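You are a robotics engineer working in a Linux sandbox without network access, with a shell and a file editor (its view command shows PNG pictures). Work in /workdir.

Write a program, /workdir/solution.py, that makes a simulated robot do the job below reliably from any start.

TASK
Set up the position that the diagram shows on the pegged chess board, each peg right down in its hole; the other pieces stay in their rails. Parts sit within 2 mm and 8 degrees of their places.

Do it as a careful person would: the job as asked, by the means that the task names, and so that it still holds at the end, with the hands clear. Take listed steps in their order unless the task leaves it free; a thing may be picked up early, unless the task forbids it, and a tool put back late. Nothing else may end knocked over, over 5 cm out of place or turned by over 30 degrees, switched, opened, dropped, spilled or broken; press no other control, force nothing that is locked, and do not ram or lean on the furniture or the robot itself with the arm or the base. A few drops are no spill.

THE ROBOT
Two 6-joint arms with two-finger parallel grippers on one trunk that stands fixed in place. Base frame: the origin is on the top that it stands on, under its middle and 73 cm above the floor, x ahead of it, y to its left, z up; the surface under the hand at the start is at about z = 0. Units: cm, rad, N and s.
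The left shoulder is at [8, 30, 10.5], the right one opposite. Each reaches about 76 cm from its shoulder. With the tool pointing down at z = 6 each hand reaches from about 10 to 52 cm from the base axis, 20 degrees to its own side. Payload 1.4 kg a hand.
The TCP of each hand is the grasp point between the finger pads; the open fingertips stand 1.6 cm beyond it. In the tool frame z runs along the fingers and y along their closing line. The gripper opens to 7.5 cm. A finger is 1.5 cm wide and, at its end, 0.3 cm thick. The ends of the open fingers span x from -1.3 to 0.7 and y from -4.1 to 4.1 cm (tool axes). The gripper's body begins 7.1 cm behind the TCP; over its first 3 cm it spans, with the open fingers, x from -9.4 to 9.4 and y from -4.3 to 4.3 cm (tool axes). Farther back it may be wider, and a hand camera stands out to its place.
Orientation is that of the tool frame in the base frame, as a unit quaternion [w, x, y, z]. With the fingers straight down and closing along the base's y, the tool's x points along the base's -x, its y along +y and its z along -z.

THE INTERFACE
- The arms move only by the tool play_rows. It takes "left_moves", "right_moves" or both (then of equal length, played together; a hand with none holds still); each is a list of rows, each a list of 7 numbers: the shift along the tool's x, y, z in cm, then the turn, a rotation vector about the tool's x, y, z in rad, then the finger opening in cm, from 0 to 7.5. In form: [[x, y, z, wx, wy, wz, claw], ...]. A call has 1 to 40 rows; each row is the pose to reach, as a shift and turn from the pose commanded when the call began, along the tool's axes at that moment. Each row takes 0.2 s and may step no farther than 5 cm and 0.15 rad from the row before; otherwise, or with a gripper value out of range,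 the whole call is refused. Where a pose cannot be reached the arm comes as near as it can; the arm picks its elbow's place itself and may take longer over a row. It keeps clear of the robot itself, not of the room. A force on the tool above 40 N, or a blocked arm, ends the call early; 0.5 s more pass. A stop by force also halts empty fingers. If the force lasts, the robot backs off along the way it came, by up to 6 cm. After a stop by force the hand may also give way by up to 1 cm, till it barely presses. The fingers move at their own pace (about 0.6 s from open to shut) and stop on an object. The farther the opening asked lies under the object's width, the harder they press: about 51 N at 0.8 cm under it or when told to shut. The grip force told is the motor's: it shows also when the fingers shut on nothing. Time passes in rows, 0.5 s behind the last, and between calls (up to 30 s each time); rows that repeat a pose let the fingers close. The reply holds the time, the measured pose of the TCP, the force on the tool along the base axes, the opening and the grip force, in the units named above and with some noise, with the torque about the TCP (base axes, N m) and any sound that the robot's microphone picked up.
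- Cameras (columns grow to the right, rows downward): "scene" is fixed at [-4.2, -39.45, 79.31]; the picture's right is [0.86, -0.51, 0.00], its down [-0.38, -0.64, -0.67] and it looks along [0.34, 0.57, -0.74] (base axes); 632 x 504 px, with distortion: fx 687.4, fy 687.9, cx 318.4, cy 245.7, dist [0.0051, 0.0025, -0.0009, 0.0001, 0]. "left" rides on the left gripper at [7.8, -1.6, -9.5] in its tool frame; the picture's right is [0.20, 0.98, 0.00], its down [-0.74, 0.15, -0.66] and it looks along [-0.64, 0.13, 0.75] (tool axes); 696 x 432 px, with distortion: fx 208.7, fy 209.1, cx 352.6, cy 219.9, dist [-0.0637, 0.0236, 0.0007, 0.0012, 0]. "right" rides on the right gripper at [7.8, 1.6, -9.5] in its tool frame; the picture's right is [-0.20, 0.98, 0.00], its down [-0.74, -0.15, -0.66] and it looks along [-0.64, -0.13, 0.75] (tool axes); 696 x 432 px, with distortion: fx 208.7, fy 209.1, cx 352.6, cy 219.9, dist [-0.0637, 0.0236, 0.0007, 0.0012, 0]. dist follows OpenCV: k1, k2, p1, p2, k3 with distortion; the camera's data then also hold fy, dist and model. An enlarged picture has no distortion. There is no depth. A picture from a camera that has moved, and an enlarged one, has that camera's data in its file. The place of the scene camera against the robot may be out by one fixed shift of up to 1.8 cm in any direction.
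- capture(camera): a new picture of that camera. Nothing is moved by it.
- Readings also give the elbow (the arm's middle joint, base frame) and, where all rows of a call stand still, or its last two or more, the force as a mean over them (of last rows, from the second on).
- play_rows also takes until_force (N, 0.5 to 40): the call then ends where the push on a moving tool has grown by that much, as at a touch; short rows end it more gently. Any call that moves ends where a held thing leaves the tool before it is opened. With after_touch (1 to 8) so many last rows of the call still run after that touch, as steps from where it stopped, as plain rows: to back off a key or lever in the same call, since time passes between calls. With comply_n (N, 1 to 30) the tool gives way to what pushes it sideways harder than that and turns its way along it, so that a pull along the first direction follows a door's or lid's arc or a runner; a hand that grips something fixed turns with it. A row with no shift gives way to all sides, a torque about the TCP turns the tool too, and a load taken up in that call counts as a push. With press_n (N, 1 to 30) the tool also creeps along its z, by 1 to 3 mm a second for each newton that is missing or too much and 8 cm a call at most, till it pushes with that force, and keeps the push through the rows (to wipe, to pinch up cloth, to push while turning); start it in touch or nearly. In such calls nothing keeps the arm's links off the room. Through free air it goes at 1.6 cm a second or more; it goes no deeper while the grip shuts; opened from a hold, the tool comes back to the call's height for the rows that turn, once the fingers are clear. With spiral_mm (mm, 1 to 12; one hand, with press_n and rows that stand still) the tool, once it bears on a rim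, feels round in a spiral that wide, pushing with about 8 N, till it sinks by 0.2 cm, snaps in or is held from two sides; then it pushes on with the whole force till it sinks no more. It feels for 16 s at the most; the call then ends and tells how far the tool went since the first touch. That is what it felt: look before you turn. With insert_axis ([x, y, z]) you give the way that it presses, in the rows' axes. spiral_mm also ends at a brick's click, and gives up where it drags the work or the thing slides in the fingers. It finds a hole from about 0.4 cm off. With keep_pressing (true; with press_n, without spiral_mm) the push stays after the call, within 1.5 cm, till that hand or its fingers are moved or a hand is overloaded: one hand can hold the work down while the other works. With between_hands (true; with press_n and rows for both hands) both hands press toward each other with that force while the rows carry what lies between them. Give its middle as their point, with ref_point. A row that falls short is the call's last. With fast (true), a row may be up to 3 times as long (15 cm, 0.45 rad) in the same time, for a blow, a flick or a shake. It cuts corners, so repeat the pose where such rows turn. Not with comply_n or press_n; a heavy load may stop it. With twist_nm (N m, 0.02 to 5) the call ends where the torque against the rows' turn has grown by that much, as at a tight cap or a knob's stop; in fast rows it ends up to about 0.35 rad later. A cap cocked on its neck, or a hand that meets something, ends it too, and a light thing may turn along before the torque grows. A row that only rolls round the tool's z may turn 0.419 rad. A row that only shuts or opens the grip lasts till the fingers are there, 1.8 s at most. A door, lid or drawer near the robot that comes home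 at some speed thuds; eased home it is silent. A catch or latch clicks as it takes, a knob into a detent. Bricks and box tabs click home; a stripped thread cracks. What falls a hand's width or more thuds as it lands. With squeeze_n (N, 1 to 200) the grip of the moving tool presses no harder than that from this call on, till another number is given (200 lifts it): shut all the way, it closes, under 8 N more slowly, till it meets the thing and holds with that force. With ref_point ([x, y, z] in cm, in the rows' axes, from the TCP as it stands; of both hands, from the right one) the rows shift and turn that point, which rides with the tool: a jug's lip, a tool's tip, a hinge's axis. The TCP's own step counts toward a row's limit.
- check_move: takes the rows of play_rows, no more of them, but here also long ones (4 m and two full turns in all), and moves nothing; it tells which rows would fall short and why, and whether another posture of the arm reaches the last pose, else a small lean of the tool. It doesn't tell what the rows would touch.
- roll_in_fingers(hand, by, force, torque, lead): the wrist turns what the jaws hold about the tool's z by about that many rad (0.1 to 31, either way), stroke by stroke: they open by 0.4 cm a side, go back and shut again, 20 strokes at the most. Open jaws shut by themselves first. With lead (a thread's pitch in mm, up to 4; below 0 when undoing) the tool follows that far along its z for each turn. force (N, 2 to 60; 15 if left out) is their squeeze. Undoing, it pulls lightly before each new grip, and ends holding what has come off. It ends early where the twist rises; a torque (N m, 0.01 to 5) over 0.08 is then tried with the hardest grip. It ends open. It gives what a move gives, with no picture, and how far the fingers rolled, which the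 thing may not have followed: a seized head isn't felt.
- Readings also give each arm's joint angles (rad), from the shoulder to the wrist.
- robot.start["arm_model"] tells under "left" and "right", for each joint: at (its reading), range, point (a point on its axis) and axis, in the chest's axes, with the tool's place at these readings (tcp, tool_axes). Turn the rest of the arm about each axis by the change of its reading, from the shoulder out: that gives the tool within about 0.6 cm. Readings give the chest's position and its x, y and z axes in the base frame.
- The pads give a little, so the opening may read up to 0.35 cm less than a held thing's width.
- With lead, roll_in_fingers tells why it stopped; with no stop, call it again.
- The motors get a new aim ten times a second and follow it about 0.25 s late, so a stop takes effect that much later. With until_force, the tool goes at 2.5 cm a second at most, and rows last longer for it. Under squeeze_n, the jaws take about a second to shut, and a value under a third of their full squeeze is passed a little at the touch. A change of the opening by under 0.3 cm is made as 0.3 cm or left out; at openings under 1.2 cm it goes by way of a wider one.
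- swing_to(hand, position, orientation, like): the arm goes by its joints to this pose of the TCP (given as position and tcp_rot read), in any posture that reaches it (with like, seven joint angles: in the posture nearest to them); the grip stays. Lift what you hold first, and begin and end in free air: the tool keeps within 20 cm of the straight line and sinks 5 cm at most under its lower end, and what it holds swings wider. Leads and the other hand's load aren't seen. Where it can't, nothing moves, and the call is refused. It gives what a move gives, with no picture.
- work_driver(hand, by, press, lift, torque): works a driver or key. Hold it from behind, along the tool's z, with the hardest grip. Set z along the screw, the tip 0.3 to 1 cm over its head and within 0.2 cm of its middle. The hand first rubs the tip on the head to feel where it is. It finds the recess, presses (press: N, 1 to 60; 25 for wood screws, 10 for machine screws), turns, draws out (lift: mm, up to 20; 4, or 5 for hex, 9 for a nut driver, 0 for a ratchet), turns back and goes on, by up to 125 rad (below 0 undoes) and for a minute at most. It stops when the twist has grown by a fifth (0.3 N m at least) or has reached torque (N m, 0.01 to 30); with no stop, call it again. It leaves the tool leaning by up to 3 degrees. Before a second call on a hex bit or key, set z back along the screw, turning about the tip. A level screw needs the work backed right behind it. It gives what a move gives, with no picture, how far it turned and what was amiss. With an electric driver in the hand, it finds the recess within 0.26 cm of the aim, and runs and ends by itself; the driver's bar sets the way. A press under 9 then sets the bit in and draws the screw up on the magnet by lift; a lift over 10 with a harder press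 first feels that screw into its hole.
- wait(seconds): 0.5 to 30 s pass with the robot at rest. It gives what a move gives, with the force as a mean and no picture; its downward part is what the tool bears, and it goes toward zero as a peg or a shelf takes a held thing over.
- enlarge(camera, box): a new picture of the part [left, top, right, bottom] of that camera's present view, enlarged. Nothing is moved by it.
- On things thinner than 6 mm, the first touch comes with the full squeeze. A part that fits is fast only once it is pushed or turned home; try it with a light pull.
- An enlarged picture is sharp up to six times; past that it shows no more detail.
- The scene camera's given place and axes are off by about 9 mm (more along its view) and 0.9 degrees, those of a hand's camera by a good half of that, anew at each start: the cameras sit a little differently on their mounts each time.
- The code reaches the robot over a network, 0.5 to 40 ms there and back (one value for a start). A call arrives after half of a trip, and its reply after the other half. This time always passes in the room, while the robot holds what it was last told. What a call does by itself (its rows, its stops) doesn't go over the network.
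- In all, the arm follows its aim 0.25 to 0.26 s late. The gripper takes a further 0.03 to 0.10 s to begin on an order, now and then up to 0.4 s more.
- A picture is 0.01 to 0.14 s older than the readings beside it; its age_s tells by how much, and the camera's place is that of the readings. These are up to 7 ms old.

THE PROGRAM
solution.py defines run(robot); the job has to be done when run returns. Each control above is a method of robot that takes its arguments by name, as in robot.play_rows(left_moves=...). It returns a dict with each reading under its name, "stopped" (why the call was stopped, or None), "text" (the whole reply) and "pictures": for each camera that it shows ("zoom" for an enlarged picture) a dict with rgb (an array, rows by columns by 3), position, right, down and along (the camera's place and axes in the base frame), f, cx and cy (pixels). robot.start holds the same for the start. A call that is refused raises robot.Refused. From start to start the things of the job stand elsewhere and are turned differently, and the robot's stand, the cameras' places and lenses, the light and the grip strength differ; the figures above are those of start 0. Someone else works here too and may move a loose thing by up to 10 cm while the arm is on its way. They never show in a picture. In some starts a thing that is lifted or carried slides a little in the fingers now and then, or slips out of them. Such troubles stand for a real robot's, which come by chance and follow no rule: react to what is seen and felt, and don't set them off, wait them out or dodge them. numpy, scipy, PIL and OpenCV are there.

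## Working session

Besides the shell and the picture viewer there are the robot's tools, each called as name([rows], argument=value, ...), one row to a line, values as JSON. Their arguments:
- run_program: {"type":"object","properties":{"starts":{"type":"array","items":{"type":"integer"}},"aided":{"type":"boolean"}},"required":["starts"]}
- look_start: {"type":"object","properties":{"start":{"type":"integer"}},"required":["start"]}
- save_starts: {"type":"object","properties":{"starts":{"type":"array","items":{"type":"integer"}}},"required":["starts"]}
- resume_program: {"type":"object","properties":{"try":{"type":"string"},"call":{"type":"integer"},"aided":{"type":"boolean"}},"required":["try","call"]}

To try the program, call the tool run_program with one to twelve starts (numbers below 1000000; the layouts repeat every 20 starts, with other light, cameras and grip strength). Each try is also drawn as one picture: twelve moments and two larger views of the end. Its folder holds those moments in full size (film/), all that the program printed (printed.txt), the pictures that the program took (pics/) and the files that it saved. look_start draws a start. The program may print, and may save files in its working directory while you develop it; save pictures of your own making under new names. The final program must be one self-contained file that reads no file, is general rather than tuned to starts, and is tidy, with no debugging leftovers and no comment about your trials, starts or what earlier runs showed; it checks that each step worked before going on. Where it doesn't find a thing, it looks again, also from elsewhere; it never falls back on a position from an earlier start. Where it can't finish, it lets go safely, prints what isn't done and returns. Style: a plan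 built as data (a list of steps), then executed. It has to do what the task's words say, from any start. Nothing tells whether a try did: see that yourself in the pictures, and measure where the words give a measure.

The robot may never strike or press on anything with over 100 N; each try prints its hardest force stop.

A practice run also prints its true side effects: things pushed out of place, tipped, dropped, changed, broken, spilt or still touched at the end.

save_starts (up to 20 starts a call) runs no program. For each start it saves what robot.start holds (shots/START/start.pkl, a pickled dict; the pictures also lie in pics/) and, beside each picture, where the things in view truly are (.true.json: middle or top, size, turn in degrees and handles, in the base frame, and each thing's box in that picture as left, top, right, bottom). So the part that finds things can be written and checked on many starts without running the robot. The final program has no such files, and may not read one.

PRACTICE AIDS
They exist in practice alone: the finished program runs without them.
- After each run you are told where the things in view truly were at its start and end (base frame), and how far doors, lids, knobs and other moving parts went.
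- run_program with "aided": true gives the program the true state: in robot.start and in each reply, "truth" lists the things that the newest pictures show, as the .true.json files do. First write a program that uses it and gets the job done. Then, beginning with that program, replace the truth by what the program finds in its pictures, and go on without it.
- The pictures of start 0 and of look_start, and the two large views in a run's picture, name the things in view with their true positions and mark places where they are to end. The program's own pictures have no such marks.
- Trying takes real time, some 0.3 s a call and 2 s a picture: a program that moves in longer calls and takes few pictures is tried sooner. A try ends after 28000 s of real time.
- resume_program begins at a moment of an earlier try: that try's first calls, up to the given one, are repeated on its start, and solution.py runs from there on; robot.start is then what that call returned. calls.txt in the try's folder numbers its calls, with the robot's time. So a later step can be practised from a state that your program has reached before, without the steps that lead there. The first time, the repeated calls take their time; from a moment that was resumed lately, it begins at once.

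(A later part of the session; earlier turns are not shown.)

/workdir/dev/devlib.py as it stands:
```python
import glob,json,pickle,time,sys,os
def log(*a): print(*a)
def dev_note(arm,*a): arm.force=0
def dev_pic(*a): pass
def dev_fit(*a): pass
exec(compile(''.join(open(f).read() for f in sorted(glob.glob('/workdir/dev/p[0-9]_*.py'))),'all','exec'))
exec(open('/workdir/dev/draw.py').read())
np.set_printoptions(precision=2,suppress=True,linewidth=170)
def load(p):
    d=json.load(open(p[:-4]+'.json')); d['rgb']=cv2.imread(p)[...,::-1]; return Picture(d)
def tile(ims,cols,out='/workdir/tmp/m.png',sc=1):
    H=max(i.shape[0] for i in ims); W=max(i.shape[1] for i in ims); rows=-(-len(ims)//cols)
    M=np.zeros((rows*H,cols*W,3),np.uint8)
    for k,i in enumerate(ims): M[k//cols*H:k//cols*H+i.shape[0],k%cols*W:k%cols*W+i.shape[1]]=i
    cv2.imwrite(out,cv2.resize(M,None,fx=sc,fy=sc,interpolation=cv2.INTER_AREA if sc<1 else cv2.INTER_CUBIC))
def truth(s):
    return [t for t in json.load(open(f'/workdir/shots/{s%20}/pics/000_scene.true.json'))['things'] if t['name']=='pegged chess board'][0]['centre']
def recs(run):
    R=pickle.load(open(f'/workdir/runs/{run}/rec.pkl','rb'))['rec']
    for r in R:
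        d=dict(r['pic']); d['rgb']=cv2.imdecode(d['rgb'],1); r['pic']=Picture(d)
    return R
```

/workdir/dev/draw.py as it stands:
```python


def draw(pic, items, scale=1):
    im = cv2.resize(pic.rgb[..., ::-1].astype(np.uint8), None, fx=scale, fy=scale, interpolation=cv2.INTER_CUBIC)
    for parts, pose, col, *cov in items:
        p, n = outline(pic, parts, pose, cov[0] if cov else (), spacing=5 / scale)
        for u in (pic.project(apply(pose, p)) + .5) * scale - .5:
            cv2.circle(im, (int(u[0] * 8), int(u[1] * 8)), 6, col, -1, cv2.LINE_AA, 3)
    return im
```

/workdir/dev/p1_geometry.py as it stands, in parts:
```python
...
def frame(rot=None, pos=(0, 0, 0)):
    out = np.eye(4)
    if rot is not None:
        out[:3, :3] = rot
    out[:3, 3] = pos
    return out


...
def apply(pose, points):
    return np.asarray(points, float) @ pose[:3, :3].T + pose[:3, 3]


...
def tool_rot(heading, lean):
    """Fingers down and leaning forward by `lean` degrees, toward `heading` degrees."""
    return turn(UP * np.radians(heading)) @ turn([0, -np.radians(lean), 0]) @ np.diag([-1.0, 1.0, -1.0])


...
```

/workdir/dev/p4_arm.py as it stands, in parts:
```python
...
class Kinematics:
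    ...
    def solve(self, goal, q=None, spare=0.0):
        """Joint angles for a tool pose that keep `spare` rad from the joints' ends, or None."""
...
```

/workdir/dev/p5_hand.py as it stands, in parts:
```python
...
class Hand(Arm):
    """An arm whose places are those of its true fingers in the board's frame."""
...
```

```bash
cd /workdir/runs && for r in 012_start0 012_start8; do echo $r; grep -v "settle\|crossings\|look" $r/log.txt | sed -n '7,200p' | cut -c1-175; done
```

```text
012_start0
   12 STEP pick left the white knight b4
   23     measure the white knight support 0.75 share 0.98 at [11.07 21.56 -0.06] change [ 0.34 -0.43  0.14] [ 0.76 -1.08  0.67]
   34     measure the white knight support 0.80 share 0.88 at [11.59 21.84 -0.38] change [ 0.06  0.09 -0.18] [-0.27 -1.08  0.17]
   36     measure the white knight support 0.70 share 0.60 at [11.51 21.94 -0.2 ] change [-0.04  0.01  0.  ] [-0.03 -1.54  0.12]
   36 STEP carry left the white knight b4
   40     measure the white knight support 0.75 share 0.75 at [-1.71  7.04  6.68] change [ 0.01  0.06 -0.05] [ 0.4  -0.72  0.12]
   40 STEP insert left the white knight b4
   42     measure the white knight support 0.68 share 0.67 at [-1.67  7.73  1.86] change [ 0.02 -0.07  0.07] [-1.13 -0.4   0.33]
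   42     peg miss [-0.2   0.23  0.66]
   45     measure the white knight support 0.71 share 0.72 at [-1.47  7.64  1.21] change [ 0.01 -0.03  0.02] [ 0.49 -0.94  0.07]
   45     peg miss [0.03 0.13 0.01]
   48     measure the white knight support 0.73 share 0.76 at [-1.56  7.5   1.24] change [ 0.01 -0.04  0.04] [ 0.6  -0.35  0.1 ]
   48     peg miss [-0.05 -0.01  0.04]
   50     lowered [-0.07  0.01  0.07] [0.5 0.6 3.3]
   52     pressed 3 [-0.09  0.03  0.05] [-0.07  0.12  0.02] [-1.6  1.4  7. ]
   53     measure the white knight support 0.83 share 0.84 at [-1.57  7.53  0.11] change [ 0.   -0.    0.02] [ 0.65 -0.17 -0.04]
   53     height 0.06
   53 STEP release left the white knight b4
   55     measure the white knight support 0.79 share 0.77 at [-1.52  7.54  0.05] change [-0.04 -0.02  0.05] [-0.4   0.05  1.08]
   55   released the white knight height 0.04
   55 TRUTH [{'name': 'pegged white knight', 'centre': [30.2, 17.4, 5.0], 'size': [2.3, 2.1, 5.2], 'yaw': -90.0, 'tilt': 0, 'foot_top_z': [2.4, 7.6]}]
   55 STEP pick left the white knight b6
   59     measure the white knight support 0.80 share 0.87 at [-1.52  7.57  0.13] change [-0.07 -0.02  0.13] [0.36 0.35 0.06]
   63     measure the white knight support 0.81 share 0.78 at [-1.55  7.57  0.09] change [-0.07 -0.05  0.09] [ 0.29  0.5  -0.06]
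   65     measure the white knight support 0.66 share 0.81 at [-1.54  7.6   0.16] change [-0.1  -0.04  0.16] [-0.87 -1.68  0.07]
   65 STEP carry left the white knight b6
   68     measure the white knight support 0.78 share 0.74 at [4.44 7.42 4.56] change [ 0.01  0.01 -0.02] [-0.43  0.28  0.05]
   68 STEP insert left the white knight b6
   70     measure the white knight support 0.75 share 0.71 at [4.4  7.57 1.76] change [-0.01  0.01 -0.  ] [ 0.01 -0.19  0.09]
   70     peg miss [-0.11  0.07  0.56]
   71     measure the white knight support 0.78 share 0.79 at [4.55 7.52 1.24] change [ 0.   -0.    0.02] [ 0.21 -0.01 -0.02]
   71     peg miss [0.04 0.03 0.04]
   74     lowered [-0.08  0.04  0.15] [-0.7 -0.6  3.5]
   75     pressed 3 [-0.11 -0.03  0.13] [0.15 0.25 0.04] [-0.6 -0.1  6. ]
   76     measure the white knight support 0.79 share 0.81 at [4.44 7.57 0.15] change [ 0.01  0.02 -0.  ] [ 0.19 -0.25 -0.  ]
   76     height 0.08
   76 STEP release left the white knight b6
   78     measure the white knight support 0.81 share 0.74 at [4.52 7.53 0.04] change [-0.03  0.02  0.04] [-0.42  0.42  0.3 ]
   78   released the white knight height 0.05
   78 TRUTH [{'name': 'pegged white knight', 'centre': [36.2, 17.4, 5.0], 'size': [2.3, 2.1, 5.2], 'yaw': -90.0, 'tilt': 0, 'foot_top_z': [2.4, 7.6]}]
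   78 STEP pick left the white knight b4
   83     measure the white knight support 0.73 share 0.78 at [4.55 7.63 0.26] change [-0.13  0.05  0.26] [-0.24  0.13 -0.08]
   86     measure the white knight support 0.80 share 0.84 at [4.55 7.5  0.06] change [-0.    0.05  0.06] [-0.66 -0.2   0.  ]
   88     measure the white knight support 0.86 share 0.94 at [4.52 7.53 0.11] change [-0.03  0.02  0.11] [-0.15 -0.87  0.02]
   88 STEP carry left the white knight b4
   91     measure the white knight support 0.78 share 0.77 at [-1.24  6.62  5.51] change [1.12 0.08 0.85] [ -0.18 -39.44   0.02]
   91 STEP insert left the white knight b4
   94     measure the white knight support 0.73 share 0.67 at [-1.62  6.8   1.54] change [-0.03 -0.03  0.  ] [-0.27  0.6   0.13]
   94     peg miss [-0.12 -0.72  0.34]
  102     measure the white knight support 0.74 share 0.71 at [-1.51  7.45  1.25] change [ 0.   -0.    0.01] [-0.13 -0.04 -0.03]
  102     peg miss [-0.03 -0.05  0.05]
  105     lowered [ 0.05 -0.14  0.81] [ 2.5 -6.2 10.4]
  106     pressed 3 [ 0.01 -0.16  0.76] [-0.71  0.58  0.39] [ 0.6 -4.7 12.7]
  108     measure the white knight support 0.73 share 0.71 at [-1.49  7.46  0.91] change [ 0. -0.  0.] [-0.03 -0.04 -0.15]
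  108     height 1.04
  111     measure the white knight support 0.73 share 0.73 at [-1.59  7.44  1.69] change [ 0. -0.  0.] [-0.03 -0.04 -0.01]
  111     peg miss [-0.09 -0.06  0.49]
  113     measure the white knight support 0.73 share 0.72 at [-1.52  7.52  1.16] change [-0.02 -0.   -0.  ] [-0.01  0.05 -0.  ]
  113     peg miss [-0.02  0.02 -0.04]
  116     lowered [-0.14  0.04  0.81] [-1.4 -2.4  7.8]
  117     pressed 3 [-0.16  0.03  0.78] [ 0.05  0.06 -0.  ] [ 0.7 -3.5 10.2]
  118     measure the white knight support 0.72 share 0.67 at [-1.67  7.72  0.9 ] change [ 0.01  0.   -0.01] [ 0.08 -0.06 -0.12]
  118     height 0.11
  118 STEP release left the white knight b4
  120     measure the white knight support 0.48 share 0.41 at [-1.91  7.71 -0.06] change [-0.21 -0.41 -0.06] [-0.08 -0.31  0.39]
  120   released the white knight height inf
012_start8
   12 STEP pick left the white knight b4
   18     measure the white knight support 0.87 share 0.91 at [11.46 21.98 -0.07] change [-0.08 -0.04  0.13] [ 0.26  0.23 -0.09]
   23     measure the white knight support 0.83 share 0.71 at [11.5  21.92 -0.14] change [-0.02 -0.    0.06] [-0.13  0.11  0.06]
   25     measure the white knight support 0.74 share 0.84 at [11.46 22.   -0.03] change [-0.1  -0.04  0.17] [-0.15 -1.    0.05]
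   25 STEP carry left the white knight b4
   29     measure the white knight support 0.77 share 0.76 at [-1.87  7.25  6.65] change [ 0.05  0.09 -0.12] [-0.7  -0.38  0.18]
   29 STEP insert left the white knight b4
   31     measure the white knight support 0.75 share 0.68 at [-1.56  7.59  1.88] change [-0.01 -0.02 -0.  ] [-1.1   0.32  0.31]
   31     peg miss [-0.08  0.09  0.68]
   33     measure the white knight support 0.79 share 0.75 at [-1.5   7.54  1.21] change [0.01 0.01 0.01] [-0.37  0.14  0.16]
   33     peg miss [-0.01  0.04  0.01]
   35     lowered [-0.    0.01  0.08] [ 1.7 -0.1  2.4]
   37     pressed 3 [ 0.11 -0.02  0.03] [-0.17 -0.32 -0.  ] [ 2.3 -0.4  7.6]
   38     measure the white knight support 0.80 share 0.86 at [-1.53  7.55  0.07] change [-0.05 -0.12  0.05] [-0.17  0.42  0.24]
   38     height 0.04
   38 STEP release left the white knight b4
   40     measure the white knight support 0.82 share 0.86 at [-1.49  7.54  0.05] change [-0.04  0.01  0.05] [-0.12  0.21  0.25]
   40   released the white knight height 0.04
   40 TRUTH [{'name': 'pegged white knight', 'centre': [35.2, 12.4, 5.0], 'size': [2.3, 2.1, 5.2], 'yaw': -90.0, 'tilt': 0, 'foot_top_z': [2.4, 7.6]}]
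   40 STEP pick left the white knight b6
   43     measure the white knight support 0.82 share 0.88 at [-1.58  7.54  0.18] change [-0.04 -0.08  0.18] [0.03 0.35 0.02]
   47     measure the white knight support 0.77 share 0.78 at [-1.56  7.53  0.11] change [-0.03 -0.06  0.11] [0.01 0.11 0.06]
   49     measure the white knight support 0.80 share 0.86 at [-1.55  7.55  0.12] change [-0.05 -0.05  0.12] [-0.21 -0.91  0.08]
   49 STEP carry left the white knight b6
   52     measure the white knight support 0.79 share 0.88 at [4.33 7.64 4.65] change [ 0.    0.02 -0.02] [-0.06  0.03 -0.06]
   52 STEP insert left the white knight b6
   54     measure the white knight support 0.74 share 0.72 at [4.43 7.47 1.84] change [0.09 0.04 0.01] [ 0.66 -0.29 -0.03]
   54     peg miss [-0.07 -0.03  0.64]
   58     measure the white knight support 0.76 share 0.70 at [4.47 7.47 1.15] change [-0.   -0.01  0.  ] [-0.05  0.04  0.19]
   58     peg miss [-0.04 -0.02 -0.05]
   60     lowered [-0.11  0.02  0.1 ] [-0.8 -1.5  3.4]
   62     pressed 3 [-0.14 -0.    0.07] [-0.13  0.31  0.09] [-0.4 -1.1  8. ]
   63     measure the white knight support 0.82 share 0.83 at [4.43 7.54 0.1 ] change [ 0.   -0.    0.01] [ 0.06 -0.03  0.1 ]
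   63     height 0.05
   63 STEP release left the white knight b6
   65     measure the white knight support 0.79 share 0.77 at [4.5  7.54 0.05] change [-0.04  0.    0.05] [-0.13  0.1  -0.35]
   65   released the white knight height 0.06
   65 TRUTH [{'name': 'pegged white knight', 'centre': [41.2, 12.4, 5.0], 'size': [2.3, 2.1, 5.2], 'yaw': -92.0, 'tilt': 0, 'foot_top_z': [2.4, 7.6]}]
   65 STEP pick left the white knight b4
   68     measure the white knight support 0.77 share 0.77 at [4.47 7.57 0.16] change [-0.07 -0.03  0.16] [ 0.15  0.15 -0.21]
   71     measure the white knight support 0.79 share 0.79 at [4.43 7.57 0.11] change [-0.07 -0.07  0.11] [0.03 0.45 0.05]
   73     measure the white knight support 0.80 share 0.72 at [4.43 7.56 0.14] change [-0.06 -0.07  0.14] [0.22 0.16 0.06]
   73 STEP carry left the white knight b4
   76     measure the white knight support 0.75 share 0.84 at [-1.33  7.44  4.5 ] change [ 0.01  0.01 -0.01] [-0.3  -0.1   0.14]
   76 STEP insert left the white knight b4
   78     measure the white knight support 0.75 share 0.77 at [-1.57  7.68  1.56] change [ 0.02  0.01 -0.01] [ 0.88 -0.13 -0.28]
   78     peg miss [-0.06  0.18  0.36]
   81     measure the white knight support 0.74 share 0.75 at [-1.42  7.6   1.16] change [-0.01 -0.03  0.02] [-0.13  0.01 -0.51]
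   81     peg miss [ 0.08  0.11 -0.04]
   82     measure the white knight support 0.77 share 0.78 at [-1.46  7.49  1.16] change [ 0.02 -0.01 -0.  ] [-0.08 -0.04  0.08]
   82     peg miss [ 0.03 -0.02 -0.04]
   85     lowered [-0.06  0.03  0.12] [1.5 0.7 4.3]
   86     pressed 3 [-0.08  0.05  0.09] [-0.32 -0.04 -0.14] [-0.6  0.9  6.1]
   88     measure the white knight support 0.81 share 0.73 at [-1.58  7.54  0.14] change [0.01 0.01 0.  ] [ 0.49 -0.02  0.11]
   88     height 0.08
   88 STEP release left the white knight b4
   89     measure the white knight support 0.78 share 0.78 at [-1.49  7.53  0.02] change [-0.03  0.01  0.02] [-0.61  0.41  0.7 ]
   89   released the white knight height 0.03
   89 TRUTH [{'name': 'pegged white knight', 'centre': [35.2, 12.4, 5.0], 'size': [2.3, 2.1, 5.2], 'yaw': -92.0, 'tilt': 0, 'foot_top_z': [2.4, 7.6]}]
   89 STEP pick left the white knight b6
   94     measure the white knight support 0.75 share 0.79 at [-1.48  7.58  0.17] change [-0.08  0.02  0.17] [-0.26 -0.12 -0.1 ]
   98     measure the white knight support 0.78 share 0.78 at [-1.47  7.52  0.06] change [-0.02  0.03  0.06] [-0.27 -0.29 -0.14]
   99     measure the white knight support 0.81 share 0.82 at [-1.48  7.53  0.13] change [-0.03  0.02  0.13] [-0.28  0.87 -0.03]
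   99 STEP carry left the white knight b6
  102     measure the white knight support 0.71 share 0.70 at [4.43 7.74 4.65] change [ 0.02  0.   -0.02] [-0.1   0.49  0.02]
  102 STEP insert left the white knight b6
  104     measure the white knight support 0.72 share 0.81 at [4.59 7.83 1.92] change [-0.01  0.01  0.01] [0.03 0.28 0.01]
  104     peg miss [0.09 0.34 0.72]
  108     measure the white knight support 0.78 share 0.70 at [4.47 7.57 1.09] change [-0.    0.01  0.01] [-0.08  0.08  0.02]
  108     peg miss [-0.03  0.07 -0.11]
  110     lowered [-0.03 -0.07  0.09] [ 4.4 -0.6  1.3]
  111     pressed 3 [-0.04 -0.01  0.06] [-0.03  0.04 -0.07] [ 2.9 -1.1  3.7]
  112     measure the white knight support 0.85 share 0.85 at [4.49 7.62 0.11] change [ 0.   -0.    0.01] [ 0.06 -0.37 -0.03]
  112     height 0.03
  112 STEP release left the white knight b6
  114     measure the white knight support 0.60 share 0.55 at [4.52 7.51 0.01] change [-0.01  0.02  0.01] [0.01 0.37 1.24]
  114   released the white knight height 0.01
  114 TRUTH [{'name': 'pegged white knight', 'centre': [41.2, 12.4, 5.0], 'size': [2.3, 2.1, 5.2], 'yaw': -78.0, 'tilt': 0, 'foot_top_z': [2.4, 7.6]}]
```

View /workdir/runs/012_start0/fits0.jpg

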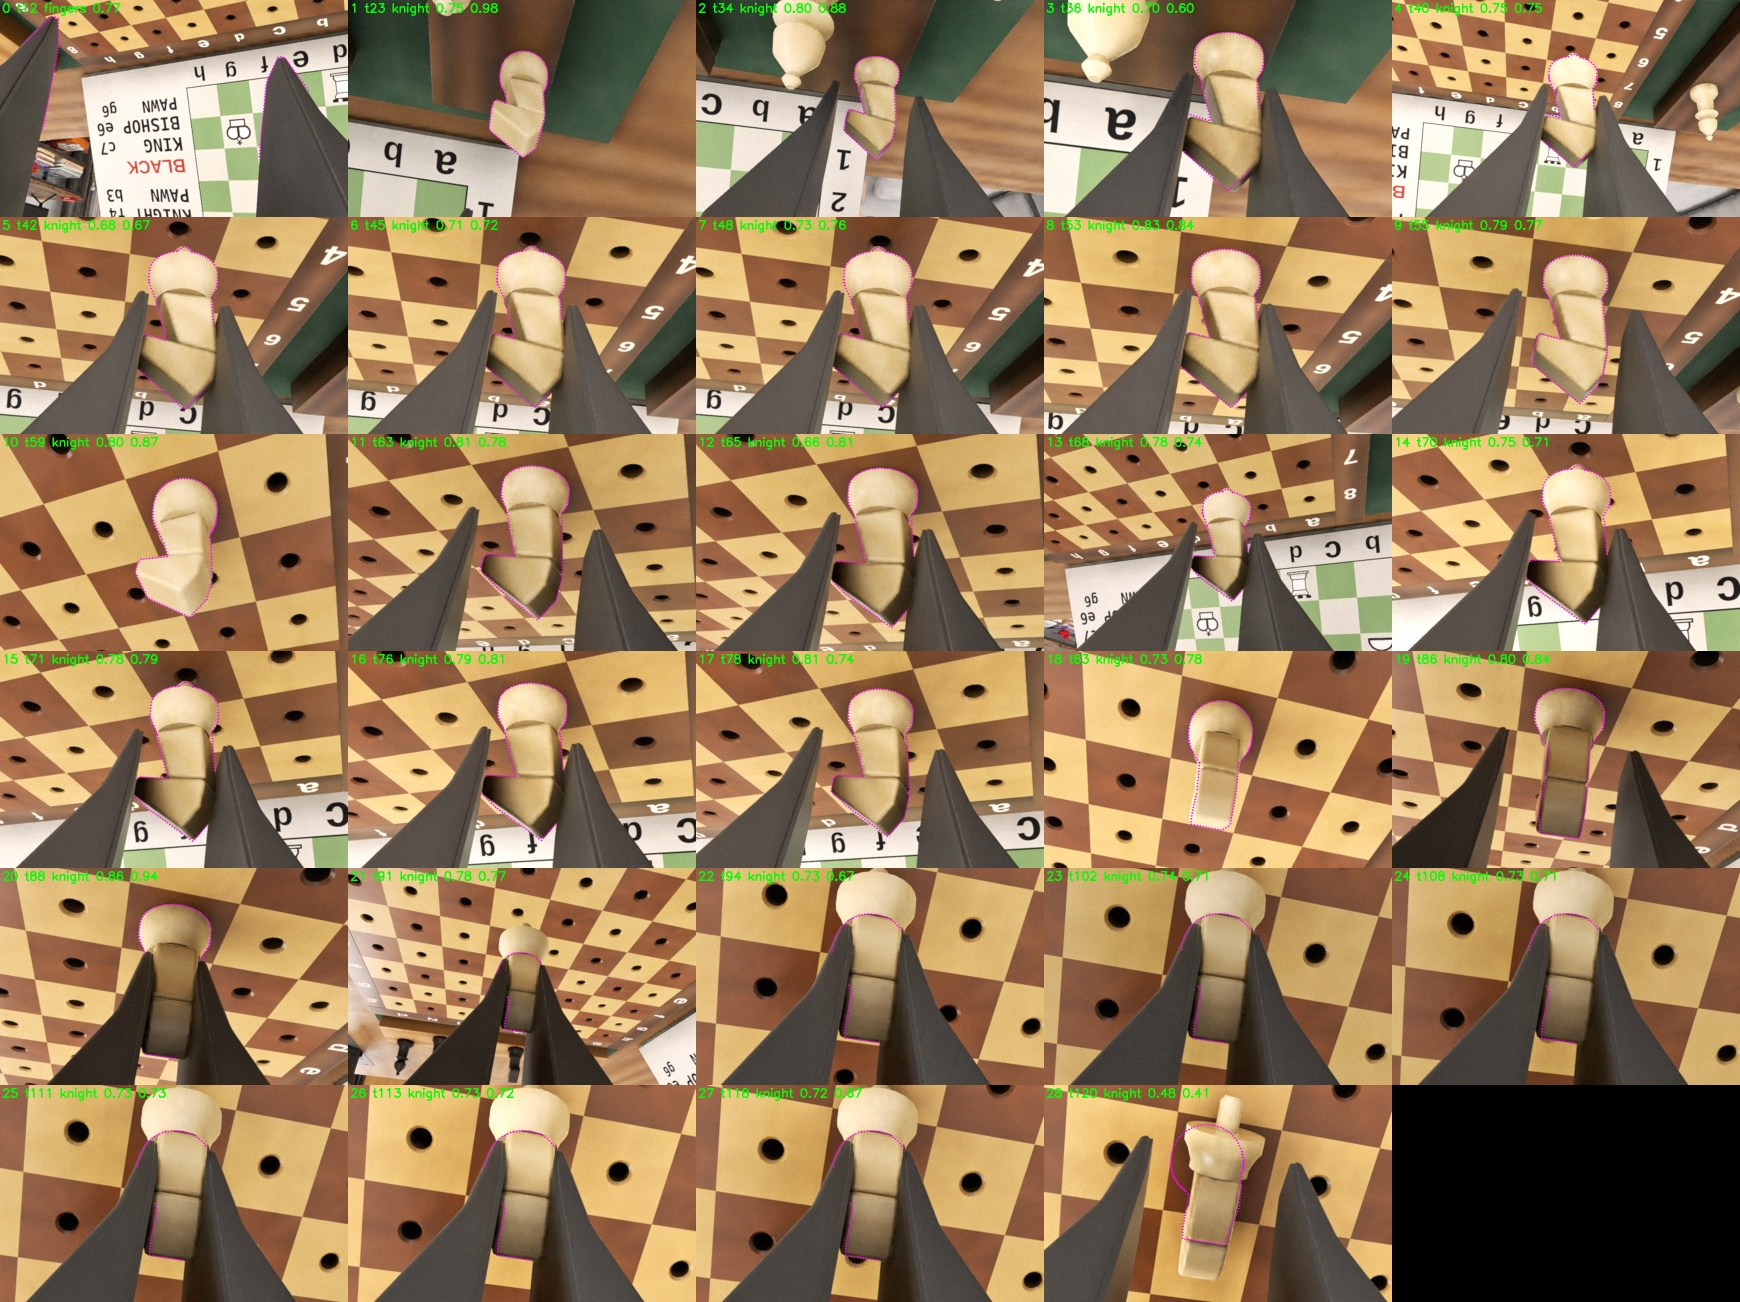

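```bash
cd /workdir/dev && cat > t26.py <<'E'
exec(open('devlib.py').read())
import re
B=pickle.load(open('/workdir/runs/012_start0/bodymap.pkl','rb'))
print(B[7][-1][:700]); print(B[1][-1][:900])
class R: pass
r=R(); r.start=pickle.load(open(f'/workdir/shots/0/start.pkl','rb')); h=Hand(r,'right')
print(h.kin.foot, apply(h.kin.chest,h.kin.points))
for z,lean,heading,y,xs,t in B:
    m=re.findall(r"rows? (\d+)[^:()]*: the arm would meet",t)
    if 'body' in t:
        k=int(m[0])-1 if m else None
        p=frame(tool_rot(heading,lean),(xs[k],y,z)); cam=apply(p,[7.8,1.6,-9.5]); q=h.kin.solve(p)
        print(z,lean,heading,y,'x',xs[k],'last',xs[-1],'cam',cam,'r %.1f'%norm(cam[:2]-h.kin.foot[:2]),'tcp r %.1f'%norm(p[:2,3]-h.kin.foot[:2]),q)
E
python t26.py | cut -c1-900
```

```text
every row is in reach
right hand would fall short: row 16, 17, 18, 19 (row 16: the arm would meet the robot's body; short by 0.7 cm and 0.0 rad; no clear posture reaches the last pose from here)
[  5.99 -30.01   6.41] [[  5.99 -30.01   6.41]
 [  7.99 -29.99  10.5 ]
 [ 19.41 -29.87  34.3 ]
 [ 44.57 -29.61  36.12]
 [ 48.39 -29.58  28.65]
 [ 44.38 -29.56  25.19]]
5 22 -60 -40 x 17.0 last 16.0 cam [ 12.99 -29.85  10.89] r 7.0 tcp r 14.9 [-0.69 -0.7   2.58  0.9   1.7   0.34]
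5 22 -60 -30 x 19.0 last 16.0 cam [ 14.99 -19.85  10.89] r 13.6 tcp r 13.0 [ 0.16 -0.66  2.55  1.11  1.93  1.18]
5 22 -30 -40 x 23.0 last 16.0 cam [ 14.45 -33.22  10.89] r 9.1 tcp r 19.7 [-0.53 -0.47  2.48  0.74  1.57 -0.01]
5 22 -30 -30 x 16.0 last 16.0 cam [  7.45 -23.22  10.89] r 6.9 tcp r 10.0 [ 0.13 -0.93  2.63  1.13  1.8   0.62]
5 22 0 -30 x 25.0 last 16.0 cam [ 14.21 -28.4   10.89] r 8.4 tcp r 19.0 [ 0.   -0.5   2.5   0.76  1.57  0.  ]
5 22 30 -30 x 22.0 last 16.0 cam [ 11.85 -34.01  10.89] r 7.1 tcp r 16.0 [-0.08 -0.61  2.54  0.89  1.36 -0.56]
5 22 30 -20 x 23.0 last 16.0 cam [ 12.85 -24.01  10.89] r 9.1 tcp r 19.7 [ 0.53 -0.47  2.48  0.74  1.57  0.01]
5 22 60 -30 x 19.0 last 16.0 cam [ 12.22 -38.55  10.89] r 10.6 tcp r 13.0 [-0.15 -0.66  2.55  1.11  1.21 -1.17]
5 22 60 -20 x 21.0 last 16.0 cam [ 14.22 -28.55  10.89] r 8.4 tcp r 18.0 [ 0.53 -0.52  2.51  0.82  1.38 -0.49]
5 22 90 -30 x 18.0 last 16.0 cam [ 16.4  -40.79  10.89] r 15.0 tcp r 12.0 [-0.18 -0.57  2.51  1.27  1.19 -1.76]
5 35 -60 -40 x 18.0 last 16.0 cam [ 13.47 -28.95   8.31] r 7.6 tcp r 15.6 [-0.49 -0.9   2.69  0.82  1.88  0.47]
5 35 -60 -30 x 19.0 last 16.0 cam [ 14.47 -18.95   8.31] r 13.9 tcp r 13.0 [ 0.47 -0.65  2.58  1.18  2.18  1.51]
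5 35 -30 -40 x 24.0 last 16.0 cam [ 14.55 -32.7    8.31] r 9.0 tcp r 20.6 [-0.5  -0.68  2.64  0.56  1.58  0.02]
5 35 -30 -30 x 18.0 last 16.0 cam [  8.55 -22.7    8.31] r 7.7 tcp r 12.0 [ 0.41 -1.01  2.68  1.07  2.05  0.84]
5 35 0 -30 x 27.0 last 16.0 cam [ 15.16 -28.4    8.31] r 9.3 tcp r 21.0 [ 0.   -0.65  2.63  0.55  1.57  0.  ]
5 35 30 -30 x 24.0 last 16.0 cam [ 12.95 -34.53   8.31] r 8.3 tcp r 18.0 [-0.23 -0.71  2.63  0.75  1.17 -0.65]
5 35 30 -20 x 24.0 last 16.0 cam [ 12.95 -24.53   8.31] r 8.9 tcp r 20.6 [ 0.5  -0.68  2.64  0.56  1.56 -0.02]
5 35 60 -30 x 19.0 last 16.0 cam [ 11.7  -39.45   8.31] r 11.0 tcp r 13.0 [-0.47 -0.65  2.58  1.18  0.96 -1.51]
5 35 60 -20 x 21.0 last 16.0 cam [ 13.7  -29.45   8.31] r 7.7 tcp r 18.0 [ 0.38 -0.73  2.64  0.73  1.21 -0.57]
12 22 0 -30 x 18.0 last 16.0 cam [  7.21 -28.4   17.89] r 2.0 tcp r 12.0 [ 0.   -0.81  2.33  1.24  1.57  0.  ]
12 35 -30 -40 x 21.0 last 16.0 cam [ 11.55 -32.7   15.31] r 6.2 tcp r 18.0 [-0.62 -0.79  2.4   0.93  1.52 -0.08]
12 35 0 -30 x 24.0 last 16.0 cam [ 12.16 -28.4   15.31] r 6.4 tcp r 18.0 [ 0.   -0.8   2.4   0.93  1.57  0.  ]
12 35 30 -30 x 18.0 last 16.0 cam [  6.95 -34.53  15.31] r 4.6 tcp r 12.0 [-0.41 -0.93  2.39  1.28  1.09 -0.83]
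12 35 60 -20 x 18.0 last 16.0 cam [ 10.7  -29.45  15.31] r 4.7 tcp r 15.6 [ 0.49 -0.85  2.4   1.06  1.26 -0.47]
```

```bash
cd /workdir/dev && cat > t27.py <<'E'
exec(open('t26.py').read().split("print(h.kin.foot")[0].replace("print(B[7]","0 and print(B[7]").replace("; print(B[1][-1][:900])",""))
P=[];L=[]
for z,lean,heading,y,xs,t in B:
    m=re.findall(r"rows? (\d+)[^:()]*: the arm would meet",t); k=int(m[0])-1 if m else None
    if 'short' in t and not m: print('other',z,lean,heading,y,t[:150]); continue
    for i,x in enumerate(xs):
        if k is None or i<=k: P.append(frame(tool_rot(heading,lean),(x,y,z))); L.append(i==k)
P=np.array(P);L=np.array(L)
def dist(pt,top,cx=0):
    p=P[:,:3,:3]@pt+P[:,:3,3]; return np.hypot(np.hypot(p[:,0]-6-cx,p[:,1]+30),np.maximum(p[:,2]-top,0))
from scipy.optimize import differential_evolution
def gap(v):
    top,cx,r1,r2,zb,xb,yc=v
    return np.minimum(dist([7.8,yc,-9.5],top,cx)-r1,dist([xb,0,zb],top,cx)-r2)
def cost(v):
    g=gap(v); return (np.maximum(g[L]+.3,0)**2).sum()*3+(np.maximum(-g[~L],0)**2).sum()
f=differential_evolution(cost,[(4,14),(0,.01),(4,14),(4,14),(-20,0),(-3,3),(1.59,1.61)],seed=0,tol=1e-4); print(f.x,f.fun); g=gap(f.x); print(g[L]); print(np.sort(g[~L])[:30])
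E
python t27.py
```

```text
[ 4.    0.01 14.   14.    0.    2.43  1.59] 17340.279030630765
[-4.2  -1.98 27.74 -2.64 -5.88 26.58 -3.18 22.16 -4.11 -2.59 17.2  -1.98 -3.18 14.35 -1.8  15.57 -5.33 -1.88 -4.07 -5.16 26.63 -3.76 21.74 -4.65 -4.17 -2.15 -5.17 27.2
 -1.95 -1.12 27.16 -1.03 -1.78 -1.74]
[-4.89 -4.82 -4.55 -4.51 -4.48 -4.46 -4.39 -4.38 -4.37 -4.31 -4.28 -4.04 -3.89 -3.89 -3.88 -3.68 -3.56 -3.5  -3.49 -3.46 -3.44 -3.38 -3.37 -3.37 -3.3  -3.24 -3.22 -3.22
 -3.2  -3.13]
```

```bash
cd /workdir/dev && sed -i "s/    if 'short' in t and not m:/    if 'short' in t and 'body' not in t:/" t27.py && python t27.py | cut -c1-220
```

```text
other 5 22 -60 0 right hand would fall short: row 1, 2, 3, 4 (row 1: the arm would meet the other arm; short by 1.3 cm and 0.017 rad; no clear posture reaches the last
other 5 22 -30 0 right hand would fall short: row 1, 2, 3, 4, 5, 6, 7, 8, 9, 10, 11, 12, 13, 14, 15, 16, 17, 18, 19 (row 1: the arm would meet the other arm; short by 
other 5 22 0 0 right hand would fall short: row 2, 3, 4, 5, 6, 7, 8, 9, 10, 11, 12, 13, 14, 15, 16, 17, 18, 19 (row 2: the arm would meet the other arm; short by 1.0
other 5 22 30 0 right hand would fall short: row 3, 4, 5, 6, 7, 8, 9, 10, 11, 12, 13, 14, 15, 16, 17, 18, 19 (row 3: the arm would meet the other arm; short by 0.9 cm
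other 5 22 60 0 right hand would fall short: row 5, 6, 7, 8, 9, 10, 11, 12, 13, 14, 15, 16, 17, 18, 19 (row 5: the arm would meet the other arm; short by 1.3 cm and 0
other 5 22 90 0 right hand would fall short: row 6, 7, 8, 9, 10, 11, 12, 13, 14, 15, 16, 17, 18, 19 (row 6: the arm would meet the other arm; short by 0.9 cm and 0.0 
other 5 35 -30 0 right hand would fall short: row 1, 2, 3, 4, 5, 6, 7, 8, 9, 10, 11, 12, 13, 14, 15, 16, 17, 18 (row 1: the arm would meet the other arm; short by 6.3 
other 5 35 0 0 right hand would fall short: row 1, 2, 3, 4, 5, 6, 7, 8, 9, 10, 11, 12, 13, 14, 15, 16, 17, 18, 19 (row 1: the arm would meet the other arm; short by 
other 12 22 -30 0 right hand would fall short: row 1, 2, 3, 4, 5, 6, 7, 8, 9, 10, 11, 12, 13, 14, 15, 16, 17, 18, 19 (row 1: the arm would meet the other arm; short by 
other 12 35 -30 0 right hand would fall short: row 1, 2, 3, 4, 5, 6, 7, 8, 9 (row 1: the arm would meet the other arm; short by 1.7 cm and 0.017 rad; another posture of
[ 8.9   0.01  8.91 13.51 -5.02 -3.    1.59] 16.465883502594203
[-1.66  0.08  0.35 -2.57 -0.32 -1.54  0.4   0.08 -0.33 -1.34 -1.39 -0.58  0.04 -1.72  0.38 -0.61 -0.08 -0.58 -1.19  0.3  -0.02  0.12 -1.   -0.95]
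[-1.58 -1.06 -0.82 -0.8  -0.72 -0.69 -0.57 -0.52 -0.5  -0.49 -0.45 -0.44 -0.43 -0.42 -0.42 -0.39 -0.38 -0.35 -0.32 -0.32 -0.31 -0.3  -0.27 -0.26 -0.24 -0.23 -0.23 -0.2
 -0.18 -0.12]
```

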